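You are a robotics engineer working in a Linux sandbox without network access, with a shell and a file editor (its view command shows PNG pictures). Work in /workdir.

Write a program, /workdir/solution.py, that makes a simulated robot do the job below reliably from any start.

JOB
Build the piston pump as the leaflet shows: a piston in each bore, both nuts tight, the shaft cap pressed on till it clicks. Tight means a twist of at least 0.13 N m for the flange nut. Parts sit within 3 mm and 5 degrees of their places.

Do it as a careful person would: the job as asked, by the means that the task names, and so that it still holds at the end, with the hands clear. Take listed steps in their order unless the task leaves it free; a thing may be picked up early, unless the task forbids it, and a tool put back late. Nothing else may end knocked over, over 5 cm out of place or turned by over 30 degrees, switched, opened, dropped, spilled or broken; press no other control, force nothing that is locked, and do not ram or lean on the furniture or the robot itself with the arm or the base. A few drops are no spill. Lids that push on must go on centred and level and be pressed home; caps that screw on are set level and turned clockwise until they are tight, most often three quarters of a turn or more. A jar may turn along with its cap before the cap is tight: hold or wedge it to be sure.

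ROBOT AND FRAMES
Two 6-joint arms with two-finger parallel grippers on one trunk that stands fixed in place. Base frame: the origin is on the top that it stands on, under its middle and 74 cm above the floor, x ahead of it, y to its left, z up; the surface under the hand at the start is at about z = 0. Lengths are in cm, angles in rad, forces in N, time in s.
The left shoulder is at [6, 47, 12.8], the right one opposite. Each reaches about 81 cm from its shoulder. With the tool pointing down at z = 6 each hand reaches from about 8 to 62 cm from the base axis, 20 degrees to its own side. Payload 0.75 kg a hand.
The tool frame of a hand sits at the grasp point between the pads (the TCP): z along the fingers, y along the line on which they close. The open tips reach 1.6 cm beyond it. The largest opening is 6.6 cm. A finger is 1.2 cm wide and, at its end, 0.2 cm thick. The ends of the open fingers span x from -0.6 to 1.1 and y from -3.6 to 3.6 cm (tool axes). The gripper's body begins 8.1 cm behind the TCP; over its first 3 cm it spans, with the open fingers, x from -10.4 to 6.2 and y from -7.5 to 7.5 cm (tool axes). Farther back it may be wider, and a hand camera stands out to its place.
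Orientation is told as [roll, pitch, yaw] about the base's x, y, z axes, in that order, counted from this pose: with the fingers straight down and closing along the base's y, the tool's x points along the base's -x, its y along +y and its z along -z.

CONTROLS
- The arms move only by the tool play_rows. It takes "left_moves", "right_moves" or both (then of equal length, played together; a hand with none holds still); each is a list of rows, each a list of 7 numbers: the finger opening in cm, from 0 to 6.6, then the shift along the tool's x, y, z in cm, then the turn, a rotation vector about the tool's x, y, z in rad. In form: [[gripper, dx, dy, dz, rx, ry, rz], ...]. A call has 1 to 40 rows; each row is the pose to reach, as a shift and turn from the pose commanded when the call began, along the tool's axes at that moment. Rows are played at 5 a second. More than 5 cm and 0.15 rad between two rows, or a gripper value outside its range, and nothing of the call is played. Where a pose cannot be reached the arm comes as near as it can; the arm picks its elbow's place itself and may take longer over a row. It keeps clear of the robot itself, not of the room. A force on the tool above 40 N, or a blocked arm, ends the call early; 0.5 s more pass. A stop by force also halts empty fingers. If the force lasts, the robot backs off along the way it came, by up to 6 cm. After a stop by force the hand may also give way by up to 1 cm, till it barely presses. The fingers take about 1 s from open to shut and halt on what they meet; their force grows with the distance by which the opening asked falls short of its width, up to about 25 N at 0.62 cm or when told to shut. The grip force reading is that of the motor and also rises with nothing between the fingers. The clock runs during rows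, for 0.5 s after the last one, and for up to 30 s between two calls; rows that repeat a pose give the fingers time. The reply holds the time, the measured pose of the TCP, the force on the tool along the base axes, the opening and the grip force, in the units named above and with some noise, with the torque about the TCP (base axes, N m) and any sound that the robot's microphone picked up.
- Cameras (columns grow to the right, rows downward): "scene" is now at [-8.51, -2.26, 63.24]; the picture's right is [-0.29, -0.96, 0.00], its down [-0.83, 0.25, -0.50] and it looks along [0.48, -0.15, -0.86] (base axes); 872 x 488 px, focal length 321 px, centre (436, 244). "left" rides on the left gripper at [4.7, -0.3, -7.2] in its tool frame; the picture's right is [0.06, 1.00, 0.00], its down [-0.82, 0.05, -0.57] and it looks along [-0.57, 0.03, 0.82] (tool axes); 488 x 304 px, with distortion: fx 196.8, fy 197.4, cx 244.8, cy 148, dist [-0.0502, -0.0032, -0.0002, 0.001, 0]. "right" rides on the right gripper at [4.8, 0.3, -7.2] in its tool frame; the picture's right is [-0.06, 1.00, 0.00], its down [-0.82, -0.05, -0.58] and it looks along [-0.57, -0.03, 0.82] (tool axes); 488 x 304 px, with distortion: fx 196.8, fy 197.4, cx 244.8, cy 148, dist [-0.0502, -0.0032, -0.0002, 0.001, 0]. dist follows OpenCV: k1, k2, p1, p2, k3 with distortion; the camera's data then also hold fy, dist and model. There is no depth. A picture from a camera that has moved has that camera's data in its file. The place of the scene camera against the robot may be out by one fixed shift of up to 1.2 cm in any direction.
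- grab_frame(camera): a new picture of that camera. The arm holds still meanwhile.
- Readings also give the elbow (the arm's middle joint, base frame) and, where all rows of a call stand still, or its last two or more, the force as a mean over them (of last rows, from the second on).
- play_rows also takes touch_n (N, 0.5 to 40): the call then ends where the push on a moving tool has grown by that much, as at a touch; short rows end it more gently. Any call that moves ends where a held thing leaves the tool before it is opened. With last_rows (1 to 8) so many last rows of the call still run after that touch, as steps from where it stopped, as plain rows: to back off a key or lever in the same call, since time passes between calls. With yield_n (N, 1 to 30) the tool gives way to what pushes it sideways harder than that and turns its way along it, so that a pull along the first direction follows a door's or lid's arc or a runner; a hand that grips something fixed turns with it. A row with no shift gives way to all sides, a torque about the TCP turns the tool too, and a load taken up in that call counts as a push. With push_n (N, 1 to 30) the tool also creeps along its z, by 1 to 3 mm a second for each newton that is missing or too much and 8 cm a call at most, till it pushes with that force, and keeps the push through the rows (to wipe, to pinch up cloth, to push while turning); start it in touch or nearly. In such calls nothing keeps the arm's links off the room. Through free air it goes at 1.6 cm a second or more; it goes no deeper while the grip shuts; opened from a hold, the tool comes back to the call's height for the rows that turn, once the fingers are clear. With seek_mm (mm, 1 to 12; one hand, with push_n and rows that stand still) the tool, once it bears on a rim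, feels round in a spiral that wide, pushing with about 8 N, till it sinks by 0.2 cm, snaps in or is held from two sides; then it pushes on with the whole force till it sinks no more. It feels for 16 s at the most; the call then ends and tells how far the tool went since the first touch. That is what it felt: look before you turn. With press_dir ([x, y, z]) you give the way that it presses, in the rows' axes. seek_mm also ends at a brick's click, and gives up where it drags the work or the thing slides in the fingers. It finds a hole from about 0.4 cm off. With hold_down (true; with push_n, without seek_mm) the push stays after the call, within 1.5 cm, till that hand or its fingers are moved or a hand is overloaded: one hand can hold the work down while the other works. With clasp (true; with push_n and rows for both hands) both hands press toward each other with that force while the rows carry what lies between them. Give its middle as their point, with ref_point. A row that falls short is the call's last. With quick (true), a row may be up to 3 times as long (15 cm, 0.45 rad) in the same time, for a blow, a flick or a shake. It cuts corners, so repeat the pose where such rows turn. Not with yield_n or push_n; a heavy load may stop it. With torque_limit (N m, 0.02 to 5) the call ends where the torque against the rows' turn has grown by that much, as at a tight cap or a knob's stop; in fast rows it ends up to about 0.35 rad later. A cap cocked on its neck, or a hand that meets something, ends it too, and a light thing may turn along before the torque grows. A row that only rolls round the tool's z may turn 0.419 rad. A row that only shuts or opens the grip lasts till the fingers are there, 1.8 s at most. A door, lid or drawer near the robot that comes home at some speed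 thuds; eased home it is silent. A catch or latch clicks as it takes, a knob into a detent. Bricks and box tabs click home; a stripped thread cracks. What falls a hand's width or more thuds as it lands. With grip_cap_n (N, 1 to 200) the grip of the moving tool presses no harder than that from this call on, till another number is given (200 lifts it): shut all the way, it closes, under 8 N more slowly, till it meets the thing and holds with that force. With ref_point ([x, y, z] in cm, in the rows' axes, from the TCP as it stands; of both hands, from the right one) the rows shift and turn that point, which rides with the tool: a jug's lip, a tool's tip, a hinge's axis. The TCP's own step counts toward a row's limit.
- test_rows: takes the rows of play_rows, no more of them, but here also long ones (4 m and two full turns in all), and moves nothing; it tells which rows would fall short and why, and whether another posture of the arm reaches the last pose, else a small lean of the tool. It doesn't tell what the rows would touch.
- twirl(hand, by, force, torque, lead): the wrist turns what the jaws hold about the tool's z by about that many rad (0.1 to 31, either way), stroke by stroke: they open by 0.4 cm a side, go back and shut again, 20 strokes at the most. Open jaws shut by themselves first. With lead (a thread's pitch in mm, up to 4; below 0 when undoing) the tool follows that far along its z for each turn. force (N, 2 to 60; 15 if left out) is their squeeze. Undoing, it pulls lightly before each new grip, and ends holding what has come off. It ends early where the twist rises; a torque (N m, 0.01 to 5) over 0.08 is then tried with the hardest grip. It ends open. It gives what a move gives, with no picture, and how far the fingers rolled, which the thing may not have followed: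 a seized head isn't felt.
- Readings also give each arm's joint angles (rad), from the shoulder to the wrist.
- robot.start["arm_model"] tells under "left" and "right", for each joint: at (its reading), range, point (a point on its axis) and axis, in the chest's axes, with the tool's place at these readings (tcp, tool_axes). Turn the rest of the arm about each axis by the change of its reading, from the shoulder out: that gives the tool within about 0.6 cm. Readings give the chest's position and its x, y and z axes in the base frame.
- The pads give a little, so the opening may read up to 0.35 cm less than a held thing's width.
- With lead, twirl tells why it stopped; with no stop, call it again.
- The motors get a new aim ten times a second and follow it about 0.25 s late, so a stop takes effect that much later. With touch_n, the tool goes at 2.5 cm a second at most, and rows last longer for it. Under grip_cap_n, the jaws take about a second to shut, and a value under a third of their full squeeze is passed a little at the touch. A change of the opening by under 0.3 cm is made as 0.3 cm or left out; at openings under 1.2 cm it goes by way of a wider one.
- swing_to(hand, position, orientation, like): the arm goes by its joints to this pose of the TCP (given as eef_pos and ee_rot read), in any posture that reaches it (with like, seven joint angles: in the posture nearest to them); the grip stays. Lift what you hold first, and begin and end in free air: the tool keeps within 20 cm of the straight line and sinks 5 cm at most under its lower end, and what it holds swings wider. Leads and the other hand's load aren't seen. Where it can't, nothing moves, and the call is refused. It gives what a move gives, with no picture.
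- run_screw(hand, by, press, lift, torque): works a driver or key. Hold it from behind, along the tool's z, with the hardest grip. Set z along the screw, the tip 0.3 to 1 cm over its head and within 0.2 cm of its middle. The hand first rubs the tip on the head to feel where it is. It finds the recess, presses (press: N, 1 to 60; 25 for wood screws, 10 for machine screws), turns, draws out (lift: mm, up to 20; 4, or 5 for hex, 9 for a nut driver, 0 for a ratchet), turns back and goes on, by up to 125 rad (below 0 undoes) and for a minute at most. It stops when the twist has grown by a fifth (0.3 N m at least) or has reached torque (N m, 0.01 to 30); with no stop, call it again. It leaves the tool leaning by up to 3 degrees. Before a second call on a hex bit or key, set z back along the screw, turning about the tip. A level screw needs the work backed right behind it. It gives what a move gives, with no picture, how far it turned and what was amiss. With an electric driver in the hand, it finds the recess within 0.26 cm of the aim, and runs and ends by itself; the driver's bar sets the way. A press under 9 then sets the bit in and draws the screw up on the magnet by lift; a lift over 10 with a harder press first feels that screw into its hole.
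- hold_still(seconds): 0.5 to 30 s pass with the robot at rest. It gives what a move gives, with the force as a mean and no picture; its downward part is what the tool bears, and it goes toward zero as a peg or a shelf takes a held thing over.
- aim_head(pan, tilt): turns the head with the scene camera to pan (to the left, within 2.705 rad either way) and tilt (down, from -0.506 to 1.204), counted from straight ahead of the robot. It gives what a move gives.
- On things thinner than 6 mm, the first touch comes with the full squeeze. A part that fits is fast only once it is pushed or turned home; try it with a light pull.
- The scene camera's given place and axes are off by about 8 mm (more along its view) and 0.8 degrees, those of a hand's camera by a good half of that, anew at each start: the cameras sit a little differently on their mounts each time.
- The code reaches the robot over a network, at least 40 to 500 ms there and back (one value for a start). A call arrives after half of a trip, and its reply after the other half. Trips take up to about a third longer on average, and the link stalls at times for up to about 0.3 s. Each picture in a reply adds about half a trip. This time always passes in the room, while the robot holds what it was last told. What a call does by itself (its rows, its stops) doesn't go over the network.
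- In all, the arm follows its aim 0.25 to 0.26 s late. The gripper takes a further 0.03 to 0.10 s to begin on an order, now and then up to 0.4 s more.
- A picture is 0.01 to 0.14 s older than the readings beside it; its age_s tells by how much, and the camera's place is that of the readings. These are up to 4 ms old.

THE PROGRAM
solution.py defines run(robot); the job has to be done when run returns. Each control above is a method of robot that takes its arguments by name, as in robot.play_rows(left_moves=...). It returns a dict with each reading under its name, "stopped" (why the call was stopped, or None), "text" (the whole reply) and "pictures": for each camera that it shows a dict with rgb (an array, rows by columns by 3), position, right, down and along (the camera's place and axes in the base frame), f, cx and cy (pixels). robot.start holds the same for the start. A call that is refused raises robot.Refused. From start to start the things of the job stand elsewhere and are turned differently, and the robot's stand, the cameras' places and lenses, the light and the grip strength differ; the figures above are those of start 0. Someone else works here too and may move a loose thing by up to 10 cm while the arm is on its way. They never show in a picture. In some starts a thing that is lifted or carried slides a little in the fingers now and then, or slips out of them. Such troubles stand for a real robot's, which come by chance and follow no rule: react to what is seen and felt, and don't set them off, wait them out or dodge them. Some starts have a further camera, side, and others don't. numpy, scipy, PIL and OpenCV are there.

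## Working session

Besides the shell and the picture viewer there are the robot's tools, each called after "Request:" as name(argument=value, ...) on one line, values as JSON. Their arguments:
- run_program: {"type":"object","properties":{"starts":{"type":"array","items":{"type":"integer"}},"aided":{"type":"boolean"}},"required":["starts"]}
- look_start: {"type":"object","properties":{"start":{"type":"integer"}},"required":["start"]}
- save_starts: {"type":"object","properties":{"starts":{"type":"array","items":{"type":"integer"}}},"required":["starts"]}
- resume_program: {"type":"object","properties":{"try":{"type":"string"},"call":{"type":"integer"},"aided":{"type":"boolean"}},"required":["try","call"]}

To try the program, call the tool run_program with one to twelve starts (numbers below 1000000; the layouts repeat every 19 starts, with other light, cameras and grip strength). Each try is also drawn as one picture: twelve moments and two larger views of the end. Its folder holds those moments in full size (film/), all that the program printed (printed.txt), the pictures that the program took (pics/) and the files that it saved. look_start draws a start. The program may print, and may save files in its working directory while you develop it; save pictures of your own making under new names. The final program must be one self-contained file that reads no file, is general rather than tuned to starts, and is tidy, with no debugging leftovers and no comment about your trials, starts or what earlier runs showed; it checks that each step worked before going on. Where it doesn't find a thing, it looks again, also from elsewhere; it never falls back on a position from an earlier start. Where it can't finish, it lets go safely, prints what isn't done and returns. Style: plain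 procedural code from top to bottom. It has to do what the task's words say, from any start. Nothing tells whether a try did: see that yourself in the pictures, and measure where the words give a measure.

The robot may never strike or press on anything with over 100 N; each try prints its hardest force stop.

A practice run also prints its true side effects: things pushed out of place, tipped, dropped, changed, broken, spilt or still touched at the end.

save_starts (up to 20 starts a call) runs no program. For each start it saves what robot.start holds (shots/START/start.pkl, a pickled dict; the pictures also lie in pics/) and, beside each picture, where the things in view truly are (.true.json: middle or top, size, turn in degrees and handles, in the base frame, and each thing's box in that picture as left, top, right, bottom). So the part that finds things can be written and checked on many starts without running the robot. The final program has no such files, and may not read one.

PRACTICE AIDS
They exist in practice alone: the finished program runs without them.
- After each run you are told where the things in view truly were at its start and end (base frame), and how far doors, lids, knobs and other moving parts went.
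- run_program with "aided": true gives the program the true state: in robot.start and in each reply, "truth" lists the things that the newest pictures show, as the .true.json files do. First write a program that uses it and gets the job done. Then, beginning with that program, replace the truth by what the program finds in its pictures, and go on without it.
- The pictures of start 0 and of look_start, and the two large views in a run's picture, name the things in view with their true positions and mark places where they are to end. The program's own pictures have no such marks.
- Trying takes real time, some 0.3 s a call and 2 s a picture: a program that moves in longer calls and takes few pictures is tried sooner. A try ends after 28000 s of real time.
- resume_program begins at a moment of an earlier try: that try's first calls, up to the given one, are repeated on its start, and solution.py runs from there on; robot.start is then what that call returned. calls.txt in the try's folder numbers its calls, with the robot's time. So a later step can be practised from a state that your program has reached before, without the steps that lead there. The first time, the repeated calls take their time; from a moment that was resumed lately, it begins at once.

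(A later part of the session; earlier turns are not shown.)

```bash
cd /workdir/dev; cat src/g_work.py
```

```text
# ---------------------------------------------------------------- taking and putting

IN_GRIP = np.array([0.05, 0.03, 0.06, 0.012, 0.03, 0.015])
SAGGED = (0.03, 0.03, 0.6, 0.005, 0.005, 0.005)
SLID = (0.03, 0.03, 2.0, 0.01, 0.01, 0.01)
SLIPPED = (0.3, 0.03, 0.5, 0.02, 0.2, 0.06)
IN_PLACE = np.array([0.05, 0.05, 0.03, 0.008, 0.008, 0.03])
ASKEW = (0.25, 0.25, 0.4, 0.08, 0.08, 0.1)
PLAY = {'shaft': (0.5, 0.5, 1, 2.5, 2.5, 1), 'piston': (1.5, 1.5, 2, 8, 8, 0.1), 'nut': (1, 1, 2, 3, 3, 3)}
# How far the loose parts of the pump may shift whenever it is touched.
WOBBLE = {'barrel': (0.025, 0.025, 0, 0, 0, 0.015), 'collar': (0.02, 0.02, 0, 0, 0, 0),
          'retainer': (0.025, 0.025, 0, 0.004, 0.004, 0.06), 'shaft': (0.025, 0.025, 0, 0.005, 0.005, 0.015)}
# How far a part is pushed past what stops it.
OVERSHOOT = {'valve plate': 0.7, 'thrust plate': 0.7, 'piston': 1.15, 'bearing': 2.6, 'nut': 0.8, 'cap': 2.0}
# How far a part may be left to slide down its guide by itself.
DROPS = {'thrust plate': 0.5}
SOCKETS = {'piston rack': 1.8, 'shaft rack': 2.8}
# Where to aim, try after try, ahead and aside of a seat: the camera tells least well how far ahead a part is.
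RETRIES = ((0, 0), (-0.1, 0), (0.1, 0), (0, 0.1), (0, -0.1), (-0.2, 0), (0.2, 0))
# A place for a part: what carries it, its pose on that, the height over it at which it meets the first rim, and the
# height at which it is let go if it is then pressed or screwed home.
Seat = namedtuple('Seat', 'carrier pose gate release', defaults=[0])


def resting_pose(name):
    pose = pose_of(name)
    return pose if lean_of(pose) > 0.12 else levelled(pose)


def seat_pose(seat):
    return levelled(pose_of(seat.carrier)) @ seat.pose


def off_seat(name, seat):
    return inv(seat.pose) @ relative(name, seat.carrier)[0]


def tops_of(names):
    return np.array([moved(pose_of(name), np.array([0, 0, part_of(name).height])) for name in names])


def on_pump(name):
    return name in BODIES and BODIES[name]['parent'] in ('base', 'barrel')


def refit_round(view, seat):
    """Fits what carries a seat, and on the pump also the parts that guide the next ones."""
    if seat.carrier in RACKS:
        track(view, seat.carrier, NUDGED)
    else:
        guides = 'retainer' if on_pump('retainer') else 'collar', 'barrel', 'shaft', 'housing'
        for name in ('base', *filter(on_pump, guides)):
            # Without its tip, the shaft's flanks say next to nothing about how it leans.
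            if name != 'shaft' or visible_edges(view, name)[0][:, 2].max(initial=0) > 10.7:
                fit(view, name, 0.5)


def loosen_pump():
    for name in filter(on_pump, WOBBLE):
        loosen(name, WOBBLE[name])


def check_place(hand, name):
    """Makes sure that a part still stands where it was seen."""
    view, parent = look(hand), BODIES[name]['parent']
    fit(view, hand + ' fingers')
    if parent in RACKS and visible_edges(view, parent)[1] > 0.2 and not track(view, parent, NUDGED):
        raise Mishap(parent)
    if not track(view, name, NUDGED * (0.4 if parent else 1)) and not has_toppled(name):
        raise Mishap(name)


def check_hold(name, share, seat=None):
    """Sees how a part sits in the fingers, and where it is against its seat."""
    view, pose = look(BODIES[name]['parent']), pose_of(name)
    if seat:
        refit_round(view, seat)
    pads = inv(BODIES[name]['pose']) @ frame(TIP - (0, 0, part_of(name).depth))
    loosen(name, about(pads, IN_GRIP * share))
    shifts = [about(inv(pose) @ frame(pose[:3, 3]), SAGGED), about(pads, SLIPPED)]
    return track(view, name, *shifts, *[SLID] * (name == 'shaft'))


def take(name, hand, grip):
    arm, part = ARMS[hand], part_of(name)

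    def above(height):
        return raised(resting_pose(name) @ grip, height)
    clear = 1.3 if is_lying(pose_of(name)) else part.height - part.pinch + part.depth
    arm['opening'], STATE['aimed'] = part.opening, above(0)
    # A tilted hand has to stand back to see the part.
    height, pointing = max(clear + 3.2, SAFE_HEIGHT - moved(above(0), TIP)[2]), above(0)[:3, 2]
    back = max(0, height / -pointing[2] - 4 / (norm(pointing[:2]) + 1e-6)) * (above(0)[2, 0] < 0)
    travel(hand, frame(pointing * (-back, -back, 0)) @ above(height))
    check_place(hand, name)
    if back:
        travel(hand, above(clear + 3.2))
    use_trim(hand, 'take', BODIES[name]['parent'] or name)
    dive(hand, above(clear + 1.0), TIP)
    check_place(hand, name)
    line_up(hand, above(0.08), TIP, 0.11, max(2.2, clear + 1))
    set_grip(hand, 0)
    if abs(arm['width'] + 0.1 - part.width) > 0.33:
        raise Mishap(name)
    held = inv(pose_of(hand)) @ pose_of(name)
    place_body(name, hand, frame((0, -moved(held, np.array([0, 0, part.pinch]))[1], 0)) @ held, np.zeros(6))
    arm['held'] = name
    STATE['stock'].discard(name)
    if strain(name, hand, pose_of(hand)) > 2.5:
        heave(hand)
    else:
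        slide(hand, raised(pose_of(hand), 4.0), 1.0)
    check_hold(name, 1)


def aim(name, seat, height):
    """The tool's pose that holds a part this high over its seat, in line with what guides it there."""
    pose = raised(seat_pose(seat), height)
    if seat.carrier == 'barrel' and on_pump('shaft'):
        shaft = pose_of('shaft')
        pose[:2, 3] = (shaft[:3, 3] + shaft[:3, 2] * min(10.8, pose[2, 3] - shaft[2, 3]))[:2]
    elif seat.carrier == 'barrel' and name == 'retainer':
        pose[:2, 3] = pose_of('collar')[:2, 3]
    elif seat.carrier == 'barrel' and kind_of(name) == 'piston':
        holes = moved(pose_of('retainer'), np.array([(*polar(BORE_CIRCLE, k * TURN / 7), 0.4) for k in range(7)]))
        pose[:2, 3] += 0.7 * (holes[norm(holes - pose[:3, 3], axis=1).argmin()] - pose[:3, 3])[:2]
    return pose @ inv(BODIES[name]['pose'])


def foot_of(name):
    return BODIES[name]['pose'][:3, 3]


def retainer_tilt(name):
    """The retainer rocks on its collar under the lightest touch, so its tilt tells when a piston bears on it."""
    view, cov = look(BODIES[name]['parent']), STATE['cov'].copy()
    x, y = relative(name, 'retainer')[0][:2, 3]
    pivot = upright(yaw=np.arctan2(y, x)) @ upright(1.49)
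    loosen('retainer', about(pivot, (0.04, 0.04, 0.005, 0.02, 0.1, 0.03)))
    found = best_fit(view, 'retainer')
    STATE['cov'] = cov
    if found['merit'] < 0.4:
        return 1.0
    return twist(inv(relative('retainer', view['camera'])[0] @ pivot) @ found['pose'] @ pivot)[4]


def stand_piston(name, seat):
    """Sets a piston's foot into the mouth of its hole. The arm's own creep does the last millimetres."""
    hand, goal = BODIES[name]['parent'], aim(name, seat, seat.release)
    outward = np.array([*polar(0.2, bearing_from(hand, goal[:3, 3])), 1])
    line_up(hand, frame(0.3 * outward) @ goal, foot_of(name), 0.055)
    for _ in range(10):
        height = -miss(hand, goal, foot_of(name))[2]
        if height < -0.06 or height < 0.14 and retainer_tilt(name) > 0.03:
            break
        wait(np.clip((height - 0.1) * 20, 1, 4))


def has_entered(name, seat, lean):
    """Whether a part is on its seat, or far enough in to be pressed or screwed home."""
    off, lead_in = off_seat(name, seat), 0.35 if name == 'bearing' else 0.55
    highest = max(seat.release + 0.33, min(seat.gate - lead_in, seat.release + 2.4) if seat.release else 0)
    return norm(off[:2, 3]) < 0.4 + 0.04 * (seat.pose @ off)[2, 3] and off[2, 3] < highest and lean_of(off) < lean


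def bears_on_rim(name, seat):
    """Whether a plate or a piston has landed on the rim. Pushing would only turn it in the fingers."""
    sink = 0.18 if kind_of(name) == 'piston' else 0.27 if name in RACKS['plate rack'] else -np.inf
    return seat.carrier and off_seat(name, seat)[2, 3] > seat.gate - sink


def insert(name, seat):
    """Lines a part up over the first rim on its way, dives through it and goes on down."""
    hand, bottom, gripped = BODIES[name]['parent'], max(seat.release, 0.1), BODIES[name]['pose']
    # The arm gives way forward under load. That frees a ring that was aimed short, and jams one that went too far.
    short = 0 if kind_of(name) in ('piston', 'retainer') else 0.035
    for attempt, (ahead, aside) in enumerate(RETRIES):
        offset = frame(about_z(bearing_from(hand, pose_of(name)[:3, 3])) @ (ahead - short, aside, 0))
        line_up(hand, offset @ aim(name, seat, seat.gate + 0.3), foot_of(name), 0.07 if seat.gate else 0.3)
        entry = offset @ aim(name, seat, max(seat.gate - 0.6, bottom - 0.05))
        dive(hand, entry, foot_of(name), learn=False)
        for _ in range(3):
            if bears_on_rim(name, seat):
                sway(hand, entry, foot_of(name))
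        if off_seat(name, seat)[2, 3] > bottom + 0.1 and name != 'retainer' and not bears_on_rim(name, seat):
            overshoot = OVERSHOOT.get(kind_of(name), 1.2) * (1 + 0.08 * attempt)
            push_down(hand, offset @ aim(name, seat, bottom), foot_of(name), overshoot)
            ease(hand)
        sure = check_hold(name, 0.5) or off_seat(name, seat)[2, 3] < bottom + 0.2
        if sure and has_entered(name, seat._replace(pose=raised(seat.pose, DROPS.get(name, 0))), 0.15):
            return
        slide(hand, raised(pose_of(hand), seat.gate + 1.2 - off_seat(name, seat)[2, 3]), 1.0)
        get_in_step(hand)
        loosen_pump()
        if not check_hold(name, 1, seat) or lean_of(inv(gripped) @ BODIES[name]['pose']) > 0.3:
            break
    raise Mishap(name)


def let_go(hand, opening, rise):
    ARMS[hand]['held'], height = None, pose_of(hand)[2, 3]
    set_grip(hand, opening)
    slide(hand, raised(pose_of(hand), rise + max(0, height - pose_of(hand)[2, 3])), 1.0)


def headroom(name, seat):
    """How high over its seat a part has to come in: the housing passes over the whole shaft."""
    return 12.4 if name == 'housing' and seat.carrier else seat.gate


def check_rest(hand, name, seat):
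    """Sees how a part has come to rest."""
    view = look(hand)
    if seat.carrier:
        fit(view, 'base' if on_pump(name) else seat.carrier, 0.5)
    seen = track(view, name, ASKEW)
    refit_round(view, seat)
    return seen and off_seat(name, seat)[2, 3] > -0.5


def put(name, seat):
    hand, entry = BODIES[name]['parent'], headroom(name, seat)
    STATE['aimed'] = None
    travel(hand, aim(name, seat, entry + 3.0))
    check_hold(name, 0.25, seat)
    STATE['aimed'] = aim(name, seat, seat.release)
    use_trim(hand, 'put', kind_of(name), seat.carrier)
    dive(hand, aim(name, seat, entry + 0.9), foot_of(name))
    check_hold(name, 0 if kind_of(name) == 'piston' else 0.25, seat)
    if entry > seat.gate:
        lower(hand, aim(name, seat, seat.gate + 1.0), 0.6)
        check_hold(name, 0.25, seat)
    if kind_of(name) == 'piston' and seat.release > seat.gate - 0.5:
        stand_piston(name, seat)
    else:
        insert(name, seat)
    height = max(seat.release, off_seat(name, seat)[2, 3] - 0.15) if seat.release else 0
    doubt = IN_PLACE * PLAY.get(kind_of(name), 1) if seat.carrier else (0.3, 0.3, 0.02, 0.002, 0.002, 0.05)
    place_body(name, seat.carrier, raised(seat.pose, height), doubt)
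    part = part_of(name)
    let_go(hand, part.opening, part.height - part.pinch + 3)
    loosen_pump()
    seen = seat.release or check_rest(hand, name, seat)
    if entry - height > 4.5:
        slide(hand, raised(pose_of(hand), entry - height - 2), 1.0)
    if not seen:
        raise Mishap(name)


def carry(name, seat):
    """Takes a part to a seat with one hand, if one can reach both. Tells whether it could."""
    cost, hand, grip, turn = plan_move(name, resting_pose(name), seat)
    if cost < np.inf:
        take(name, hand, grip)
        put(name, seat._replace(pose=seat.pose @ turn))
    return cost < np.inf


def free_spots(name):
    """Poses on the table with room round them. Those that are roomy and near to both arms come first."""
    solids, corners, spots = obstacles([name])[1:], corners_of(name)[::3], []
    for position in grid(np.arange(14, 57, 3), np.arange(-42, 43, 3), (0,)):
        for yaw in (0, TURN / 4) if part_of(name).symmetry == 2 else (0,):
            spot = upright(*position, yaw)
            room = clearance(moved(spot, corners), solids)
            if norm(position) > 20 and room > 1.5:
                spots.append((max(range_from(hand, position) for hand in HANDS) - 4 * room, spot))
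    return [spot for _, spot in sorted(spots, key=lambda spot: spot[0])]


def hand_over(name, seat):
    """Stands a part on the table, at the place from which it is taken on to its seat most easily. Tells whether it could."""
    ways = []
    for spot in free_spots(name):
        cost = plan_move(name, resting_pose(name), Seat(None, spot, 0))[0]
        cost += plan_move(name, spot, seat)[0] if cost < np.inf else 0
        ways += [(cost, spot)] if cost < np.inf else []
        if len(ways) == 6:
            break
    return bool(ways) and carry(name, Seat(None, min(ways, key=lambda way: way[0])[1], 0))


def rake(name):
    """Draws a fallen part that cannot be gripped toward the open table, with the tips of the shut fingers."""
    if BODIES[name]['parent'] or name in STATE['stock']:
        return
    corners, solids = moved(pose_of(name), corners_of(name)), obstacles([name])[1:]
    way = max((np.array([*polar(3, angle), 0]) for angle in SPINS),
              key=lambda step: clearance(corners + step / 6, solids) + 0.3 * clearance(corners + step, solids))
    middle = middle_of(name, pose_of(name))
    top = corners[np.argsort(norm(corners - middle, axis=1))[:len(corners) // 3], 2].max()
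    hand, (tool,) = easiest([[tool_pose((*middle[:2], top), heading, tilt) @ frame(-TIP)]
                             for heading in SPINS[::3] for tilt in NEAR_TILTS], 4, 0, [name])
    ARMS[hand]['opening'] = 0
    travel(hand, raised(tool, 4))
    use_trim(hand, 'rake')
    line_up(hand, raised(tool, 0.5), TIP, 0.15)
    lower(hand, raised(tool, -0.5))
    slide(hand, frame(way) @ raised(tool, -0.5), 0.5)
    slide(hand, raised(pose_of(hand), 3), 1.0)


def bring_out(name):
    """Brings a part that lies awkwardly into the open, gripped anywhere along it if it can be gripped at all."""
    source = pose_of(name)
    tools = [[source @ upright(z=-back) @ grip_on(name, source, spin, tilt)] for spin in SPINS
             for back in ((0, 2, 3.6) if kind_of(name) in SLIM else (0,)) for tilt in (-1.9, -1.6, -1.3, 1.3, 1.6, 1.9)]
    try:
        hand, (tool,) = easiest(tools, 4, part_of(name).opening, [name])
    except Mishap:
        rake(name)
    else:
        take(name, hand, inv(source) @ tool)
    recover(name)


def stand_up(name, seat):
    """Stands a part up that has toppled: a slim one in its socket, any other on the table."""
    rack = rack_of(name)
    if kind_of(name) not in SLIM and hand_over(name, seat):
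        lose(name)
    elif kind_of(name) not in SLIM or rack not in BODIES or not carry(name, Seat(rack, vacancies(name)[0], SOCKETS[rack])):
        bring_out(name)


def set_down(hand):
    """Sets what a hand holds on the table, as upright as the arm can hold it."""
    name, here = ARMS[hand]['held'], pose_of(hand)[:3, 3]
    solids, points = obstacles([name]), np.vstack([hull_points(ARMS[hand]['width'] + 1), held_points(hand)])
    tools = [tool_pose(spot[:3, 3], bearing_from(hand, spot[:3, 3]), tilt)
             for spot in free_spots(name)[::2] for tilt in (*FAR_TILTS, -0.3, -0.6, -0.8)]
    tools = [raised(tool, 0.1 - moved(tool, points)[:, 2].min()) for tool in tools]
    tool = min(tools, key=lambda tool: awkwardness(hand, tool, 3, points, solids) + 0.03 * norm(tool[:3, 3] - here)
               + 6 * lean_of(tool @ BODIES[name]['pose']))
    travel(hand, raised(tool, 4))
    use_trim(hand, 'set down')
    push_down(hand, tool, TIP, 0.7)
    ease(hand)


def recover(name):
    """Gets the hand clear after a mishap, and forgets the thing that it happened to."""
    hand = STATE['busy'] or 'left'
    if STATE['aimed'] is not None:
        STATE['shunned'], STATE['aimed'] = STATE['shunned'] + [STATE['aimed']], None
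    if ARMS[hand]['held'] and not has_let_slip(hand):
        try:
            set_down(hand)
        except Mishap:
            pass
    lose(name)
    if name in STATE['stock'] and rack_of(name):
        STATE['stock'].discard(name)
        lose(rack_of(name))
    let_go(hand, max(ARMS[hand]['opening'], min(OPEN, ARMS[hand]['width'] + 1.2)), 4.0)
    loosen_pump()


def is_seated(name, seat):
    turn = wrapped(yaw_of(off_seat(name, seat)), TURN / part_of(name).symmetry)
    turned = abs(turn) > {'valve plate': 0.055, 'retainer': 0.08}.get(name, TURN)
    return on_pump(name) and not turned and has_entered(name, seat, 0.2 if kind_of(name) == 'piston' else 0.09)


def install(name, seat):
    """Brings a part to its seat, from wherever it is or gets to."""
    STATE['shunned'], finds = [], []
    for _ in range(14):
        try:
            if name not in BODIES:
                find(name, seat, [place for k, place in enumerate(finds) if is_near(place, finds[:k], 2)])
                finds += [] if BODIES[name]['parent'] else [middle_of(name, pose_of(name))]
            if is_seated(name, seat):
                return
            if STATE['shunned'] and on_pump('shaft') and seat.carrier == 'barrel':
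                refit_round(look_at(tops_of(['shaft'])[0], 6), seat)
            if is_lying(pose_of(name)):
                stand_up(name, seat)
            elif not carry(name, seat) and not hand_over(name, seat):
                rake(name)
                recover(name)
        except Mishap as mishap:
            recover(mishap.args[0])
    raise Stuck(f'the {name} could not be brought to its place')
```

```bash
cd /workdir/dev; cat src/h_special.py src/i_main.py; cat mc.py; cat tr.sh
```

```text
# ---------------------------------------------------------------- pistons, nuts and cap

STROKE = TURN / 6
DROP_PER_STROKE = 0.025
TIGHT = 0.24
ROLL = np.eye(6)[5]


def check_seats(hand, seats, home=False):
    """Sees how high each of these parts stands in its seat."""
    view = look(hand)
    for name, seat in seats.items():
        if not find_on_seat(view, name, seat, home):
            raise Mishap(name)


def press(seats, beyond):
    """Presses one or two parts with the fingertips until they are home or this far beyond. Gives the height that is left:
    from above, touch tells that better than sight."""
    names = list(seats)
    seat, tops = seats[names[0]], tops_of(names)
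    home = seat_pose(seat)[2, 3] + part_of(names[0]).height
    middle, across = tops.mean(0), tops[-1] - tops[0]
    headings = np.arctan2(across[1], across[0]) + TURN / 4 + np.arange(0, TURN, TURN / (2 if len(names) == 2 else 16))
    opening = 2.3 if 'bearing' in seats else max(0.3, norm(across) - 0.25)
    hand, (tool, _) = easiest([[tool_pose((*middle[:2], z + 0.4), heading, tilt) @ frame(-TIP) for z in (middle[2], home)]
                               for heading in headings for tilt in TILTS], 3.2, opening, names)
    tips = TIP + (0.4 * (lean_of(tool @ POINTING_DOWN) > 0.1), 0, 0.1)

    def over(points, height):
        pose = tool.copy()
        pose[:3, 3] = (*points.mean(0)[:2], points[:, 2].max() + height) - tool[:3, :3] @ tips
        return pose
    ARMS[hand]['opening'] = opening
    travel(hand, over(tops, 3.4))
    check_seats(hand, seats)
    if not all(is_seated(name, seats[name]) for name in names):
        return np.inf
    use_trim(hand, 'press', kind_of(names[0]))
    doubt = max(0, tops[:, 2].max() - tops_of(names)[:, 2].max())
    dive(hand, over(tops_of(names), doubt + 1.3), tips)
    refit_round(look(hand), seat)
    line_up(hand, over(tops_of(names), doubt + 0.5), tips, 0.1)
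    homes = np.array(places_of(names)) if kind_of(names[0]) == 'piston' else tops_of(names)
    homes[:, 2] = home - beyond
    left = push_down(hand, over(homes, 0), tips, 4.2) - beyond
    slide(hand, raised(pose_of(hand), tops[:, 2].max() + 3.4 - moved(pose_of(hand), tips)[2]), 1.0)
    loosen_pump()
    check_seats(hand, seats, left < 0.5)
    return left


def press_in(seats, clicks=0):
    """Brings one or two push-fit parts into their seats and presses them home, with as many clicks as they should give."""
    clicks += STATE['clicks']
    for attempt in range(6):
        for name, seat in seats.items():
            install(name, seat)
        try:
            if press(seats, 0.6 * (STATE['clicks'] < clicks)) < 0.25 + 0.05 * attempt and STATE['clicks'] >= clicks:
                break
        except Mishap as mishap:
            recover(mishap.args[0])
    else:
        raise Stuck(f'the {name} does not go home')
    for name, seat in seats.items():
        place_body(name, seat.carrier, seat.pose, IN_PLACE * PLAY['shaft'])
    if 'shaft' in seats:
        fit(look(STATE['busy']), 'shaft')


def fit_pistons(numbers):
    """The loose retainer tips if one piston is pushed into it alone. So the first two are stood on opposite holes and
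    pressed in together; they then hold the retainer for the others."""
    release = 4.0 if len(numbers) == 2 else 2.1
    press_in({f'piston {number + 1}': Seat('barrel', upright(*polar(BORE_CIRCLE, number * TURN / 7), 1.1), 4.3, release)
              for number in numbers})


def is_tight(hand, end):
    """Turns on in small steps until the twist stays high, or the nut's corners begin to force the jaws apart."""
    arm, twists, width = ARMS[hand], [0, 0], ARMS[hand]['width']
    while arm['command'][5] < end + 0.3:
        reply = send(hand, [arm['command'] + 0.03 * ROLL] * 2)
        twists.append(abs(np.dot(reply[hand + '_wrist_torque'], pose_of(hand)[:3, 2])))
        width = min(width, arm['width'])
        if min(twists[-3:]) > TIGHT or arm['width'] > width + 0.045:
            return np.mean(twists[-3:]) > 0.16 and max(twists[-3:]) > TIGHT
        if len(twists) > 6 and np.mean(twists[-4:]) < 0.09:
            break
    return False


def run_nut(name, hand, first, angle):
    """Screws a nut down by rolling the wrist to and fro, and tells whether it got tight. The jaws begin open round it."""
    arm, nut, lag = ARMS[hand], BODIES[name]['pose'], np.array([0, 0, -0.1])
    widest = part_of(name).width + 0.15 + 0.6 * lean_of(first @ POINTING_DOWN)

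    def goal():
        return raised(pose_of('base') @ first, nut[2, 3])

    def stroke_start():
        q = motor_angles(hand, frame(lag) @ goal())
        return q + (leads(hand, q)[1] + arm['trim']['angles']) * (1 - ROLL)
    start = stroke_start()
    send(hand, [start + angle * ROLL])
    for _ in range(48):
        lag = np.clip(lag + 0.5 * miss(hand, goal(), TIP * (0, 0, 1)), -0.7, 0.7)
        set_grip(hand, 0)
        if not part_of(name).width - 0.25 < arm['width'] < widest:
            return False
        angles = np.linspace(angle, STROKE, 2 + int((STROKE - angle) / (0.1 if nut[2, 3] < 5.4 else 0.22)))[1:]
        if send(hand, [start + turned * ROLL for turned in angles], torque_limit=0.13)['stopped']:
            return is_tight(hand, start[5] + STROKE)
        if arm['width'] > widest:
            return False
        nut[2, 3], arm['opening'] = max(5.2, nut[2, 3] - DROP_PER_STROKE), 2.6
        end, start, angle = arm['command'], stroke_start(), 0
        send(hand, [end, start + STROKE * ROLL, start])
    return False


def check_nut(hand, name):
    view = look(hand)
    refit_round(view, Seat('base', None, 0))
    loosen(name, (0.03, 0.03, 0.03, 0.005, 0.005, 0.25))
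    if not track(view, name, (0.05, 0.05, 0.4, 0.02, 0.02, 0.2)):
        raise Mishap(name)


def tighten(name, side):
    """The fingers have room for a sixth of a turn only, facing the housing and leaning a little away from it.
    At the edge of its reach the hand also has to lean aside, and then grips higher to stay off the nut's flange."""
    stud = pose_of('base') @ upright(side * STUD, 0, 0.4, np.pi * (side > 0))
    starts = [raised(stud, np.clip(0.8 * np.hypot(away, aside) - 0.06, 0, 0.25)) @ frame(rotation=(aside, -away, 0))
              @ tool_pose((0, 0, 0), heading + STROKE / 2) @ frame(-TIP * (0, 0, 1))
              for away, aside, heading in grid((0.08, 0, 0.16, 0.3), (0, -0.1, 0.1, -0.2, 0.2), (0, -0.15, 0.15, -0.3, 0.3))
              if aside or not heading]
    hand, (first, _) = easiest([[raised(start, 5.2), raised(start, 5.2) @ upright(yaw=STROKE)] for start in starts],
                               3.3, 2.6, [name], 0.3)
    first = inv(pose_of('base')) @ raised(first, -5.2)
    facing = yaw_of(first @ upright(yaw=STROKE / 2))

    def above(height, angle):
        return raised(pose_of('base') @ first, BODIES[name]['pose'][2, 3] + height) @ upright(yaw=angle)
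    ARMS[hand]['opening'] = 2.8
    travel(hand, above(4.0, STROKE / 2))
    check_nut(hand, name)
    angle = (facing - yaw_of(BODIES[name]['pose']) + 0.08) % STROKE - 0.08
    use_trim(hand, 'turn', name)
    dive(hand, above(1.8, angle), TIP)
    line_up(hand, above(0.05, angle), TIP, 0.12)
    tight = run_nut(name, hand, first, angle)
    BODIES[name]['pose'] = upright(side * STUD, 0, BODIES[name]['pose'][2, 3], yaw_of(relative(hand, 'base')[0]) + STROKE / 2)
    let_go(hand, 2.8, 3.5)
    check_nut(hand, name)
    return tight and BODIES[name]['pose'][2, 3] < 5.6


def fit_nut(name, side):
    for _ in range(16):
        if not on_pump(name):
            install(name, Seat('base', upright(side * STUD, 0, 5.2), 1.8, 1.1))
        try:
            if tighten(name, side):
                return
        except Mishap as mishap:
            recover(mishap.args[0])
    raise Stuck(f'{name} does not get tight')




# ---------------------------------------------------------------- the job

def nearer_stud():
    """The side of the base whose stud is nearer to the nuts."""
    return 1 if 'nut 1' not in BODIES or relative('nut 1', 'base')[0][0, 3] > 0 else -1


def fit_nuts():
    side = nearer_stud()
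    fit_nut('nut 1', side)
    fit_nut('nut 2', -side)


STEPS = [
    ('valve plate', install, 'valve plate', Seat('base', upright(z=4.0), 1.6)),
    ('barrel', install, 'barrel', Seat('base', upright(z=4.6), 1.0)),
    ('collar', install, 'collar', Seat('barrel', upright(z=4.0), 1.0)),
    ('retainer', install, 'retainer', Seat('barrel', upright(z=4.9), 0.5)),
    *[(f'piston in bore {numbers[0] + 1}', fit_pistons, numbers) for numbers in ((0, 3), (5,), (1,), (4,), (6,), (2,))],
    ('shaft', press_in, {'shaft': Seat('barrel', upright(z=1.0), 4.4, 0.1)}),
    ('thrust plate', install, 'thrust plate', Seat('barrel', upright(z=5.85), 5.95)),
    ('bearing', press_in, {'bearing': Seat('barrel', upright(z=6.4), 5.4, 4.3)}),
    ('housing', install, 'housing', Seat('base', upright(z=4.0), 7.0)),
    ('nuts', fit_nuts),
    ('cap', press_in, {'cap': Seat('barrel', upright(z=10.25), 1.55, 0.25)}, 1),
]


def clear_hands():
    """Sets down what is still held and takes both hands away from the work."""
    for arm in ARMS.values():
        if arm['held']:
            recover(arm['held'])
    if STATE['busy']:
        park(STATE['busy'])


def run(robot):
    begin(robot)
    done, troubles = 0, (Stuck, Mishap, robot.Refused, np.linalg.LinAlgError)
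    try:
        look_round()
        for _, action, *arguments in STEPS:
            action(*arguments)
            done += 1
    except troubles as trouble:
        print(f'Stopped: {trouble}. Not done:', ', '.join(step[0] for step in STEPS[done:]))
    try:
        clear_hands()
    except troubles as trouble:
        print('The hands could not be cleared:', trouble)
# mc.py out cols scale x0 y0 x1 y1 files : montage of crops
import sys,cv2,numpy as np
o,c,s=sys.argv[1],int(sys.argv[2]),float(sys.argv[3]); x0,y0,x1,y1=map(int,sys.argv[4:8]); I=[]
for f in sys.argv[8:]:
    im=cv2.resize(cv2.imread(f)[y0:y1,x0:x1],None,fx=s,fy=s,interpolation=cv2.INTER_CUBIC); cv2.putText(im,f[-22:-4],(4,16),0,0.55,(0,255,255),1); I.append(im)
I+=[0*I[0]]*(-len(I)%c); cv2.imwrite(o,np.vstack([np.hstack(I[k:k+c]) for k in range(0,len(I),c)]))
#!/bin/bash
# tr.sh run first last [nofit]: trace lines between call numbers
python3 - "$@" <<'P'
import sys,re
run,a,b=sys.argv[1],int(sys.argv[2]),int(sys.argv[3]); n=0
for l in open('/workdir/runs/%s/trace.txt'%run):
    m=re.match(r'\s*(look|dive|lower|travel|grip|pushed|S|STOPPED) (\d+)',l)
    if m: n=int(m[2])
    if a<=n<=b and not(len(sys.argv)>4 and re.match(r'\s*fit (%s)'%('.' if sys.argv[4]=='all' else sys.argv[4]),l)): print(re.sub(r' +',' ',l.rstrip())[:150])
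P
```

```bash
cd /workdir/dev; R=/workdir/runs/076_start139; python3 mc.py /tmp/m1.png 3 1.0 0 0 540 336 $R/o055.jpg $R/o058.jpg $R/o066.jpg $R/o068.jpg $R/o070.jpg $R/o072.jpg $R/o074.jpg $R/o076.jpg $R/o078.jpg; ./tr.sh 076_start139 50 80 'left f|right f' | head -120
```

```text
 grip 50 6.6 -> width 6.6 force 0.0
 slide 51 [46.53 -9.58 9. ]
 look 52 right
 fit base 0.68/0.69 [0.03 0.05 0.05 0. 0. 0. ]
 fit valve plate 0.89/0.93 [ 0.02 -0.04 0.01 -0.01 -0. 0. ]
 fit valve plate 0.90/0.93 [ 0.02 -0.05 0. -0.01 -0. 0. ]
 fit base 0.69/0.69 [ 0. 0. 0. 0. 0. -0.]
 rests valve plate [ 0.02 -0.04 0.01 -0.01 -0. 0. ]
== checkpoint s0 call 52 t 84.6 cpu 12
STEP 1 barrel
HAND OVER barrel
TAKE barrel left tilt 0.90 [61.26 1.82 -0. ]
 travel 53 right [ 32. -47. 36.] miss [-0.08 0.09 -0.05] t 94.5
 travel 54 left [53.25 5.69 13.8 ] miss [ 0.09 -0. -0.04] t 99.6
 look 55 left
 fit barrel 0.59/0.94 [-0.25 -0.47 0.18 -0. 0. 0. ]
 fit barrel 0.61/0.94 [-0.23 -0.48 0.15 -0. 0. 0. ]
 travel 56 left [61.57 1.8 9.84] miss [ 0.01 -0.14 -0.15] t 102.0
 dive 57 [-0.1 1.3 1.4] rot [ 2. 0. -3.] n 1 trim [-2. 3. -1. 1. -1. 1.]
 look 58 left
 fit barrel 0.48/0.91 [-0.01 -0.06 0. 0. 0. -0. ]
 fit barrel 0.49/0.91 [-0.02 -0.05 -0. 0. 0.01 -0. ]
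 dive 59 [-0.4 -0.4 -0.4] rot [-1. -4. 1.] n 2 trim [-2. 3. -1. 5. -2. -3.]
 grip 60 0 -> width 5.75 force 25.8
!! STOPPED 61 stopped in row 6 (left hand): the held thing left the tool; the commanded pose is now the
!! MISHAP barrel ['take', 'heave', 'send'] [66.04 0.05 14.88]
== checkpoint mishap61 call 61 t 110.2 cpu 17
 fit LOSE barrel
 grip 62 1.2 -> width 1.2 force 0.2
 slide 63 [64.73 1.06 24.66]
 LOOK AT [66.04 0.05 0. ] 24 0
 travel 65 left [49.5 12.98 24. ] miss [-0.04 -0. 0.14] t 118.1
 look 66 left
 fit shaft rack 0.70/0.97 [0.16 0.05 0.03 0. 0. 0. ]
 fit base 0.66/0.89 [ 0.04 0.04 0. 0. 0. -0. ]
 LOOK AT [62.49 1.63 2.5 ] 8 0
 travel 67 left [55.47 7.26 10.5 ] miss [ 0.1 -0.02 -0.05] t 122.0
 look 68 left
 fit shaft rack 0.64/0.54 [-0.01 0.04 0.04 -0. -0. -0. ]
 fit base 0.63/0.46 [0. 0.05 0.15 0. 0. 0. ]
 fit LOSE barrel
 fit ev 213
 LOOK AT [58.99 3.76 6.87] 8 0
 travel 69 left [52.02 9.45 14.87] miss [ 0.17 -0. 0.17] t 124.5
 look 70 left
 fit base 0.67/0.80 [-0.03 -0.06 -0.03 -0. 0. 0. ]
 fit shaft rack 0.68/0.77 [-0.02 -0.03 0.04 -0. -0. -0. ]
 fit LOSE barrel
 fit ev 385
 fit barrel 0.21/1.00 [-1.48 -1.6 0.07 -0.08 0.08 0.02]
 fit barrel 0.21/1.00 [ 0. 0. 1.47 -0.13 -0.23 -0.39]
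 fit barrel 0.28/1.00 [-3.3 0.01 -0.2 0.04 0.05 0.09]
 fit barrel 0.18/1.00 [-1.21 1.28 0.58 0.08 0.37 -0.3 ]
 fit barrel 0.22/1.00 [-4.11 1.29 -0.19 -0. 0.55 0.09]
 fit barrel 0.26/1.00 [ 1.02 1.24 -0.06 0.07 0.05 0.01]
 fit barrel 0.28/1.00 [-0.92 1.81 0.01 0.06 -0.03 -0.23]
 fit barrel 0.23/1.00 [ 0.84 -0.09 1.81 0.2 -0.14 0.11]
 fit LOSE barrel
 LOOK AT [75.04 0.05 0. ] 24 0
 travel 71 left [52.71 15.23 24. ] miss [ 0.01 -0.14 0.16] t 128.2
 look 72 left
 fit shaft rack 0.70/0.96 [ 0.08 0.04 -0.04 0. -0. 0. ]
 fit base 0.68/0.85 [ 0.01 -0. -0.01 -0. 0. -0. ]
 LOOK AT [65.23 -0.39 2.5 ] 8 0
 travel 73 left [55.86 7.11 10.5 ] miss [ 0.13 0. -0.19] t 132.3
 look 74 left
 fit shaft rack 0.65/0.48 [-0.03 0.01 0.05 -0. -0. -0. ]
 fit base 0.66/0.43 [-0.01 0.02 0.1 0. 0. 0. ]
 fit LOSE barrel
 fit ev 209
 fit LOSE barrel
 LOOK AT [57.04 0.05 0. ] 24 0
 travel 75 left [43.79 12.23 24. ] miss [0.08 0.02 0.12] t 135.8
 look 76 left
 fit shaft rack 0.66/1.00 [ 0.03 0.01 -0. 0. 0. 0. ]
 fit base 0.72/0.58 [-0.01 -0.01 -0.03 -0. -0. 0. ]
 fit LOSE barrel
 LOOK AT [66.04 12.05 0. ] 24 0
 travel 77 left [50.48 21.1 24. ] miss [-0.03 -0.13 0.12] t 140.4
 look 78 left
 fit shaft rack 0.64/0.99 [ 0.08 0.06 -0.08 0. -0. 0. ]
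 fit base 0.69/0.79 [ 0.04 0.04 -0.06 -0. -0. -0. ]
 fit LOSE barrel
 LOOK AT [ 66.04 -11.95 0. ] 24 0
 travel 79 left [32. 47. 36.] miss [0.12 0.14 0.06] t 145.6
 travel 80 right [ 50.5 -21.03 24. ] miss [-0.19 0.09 0.32] t 149.1
```

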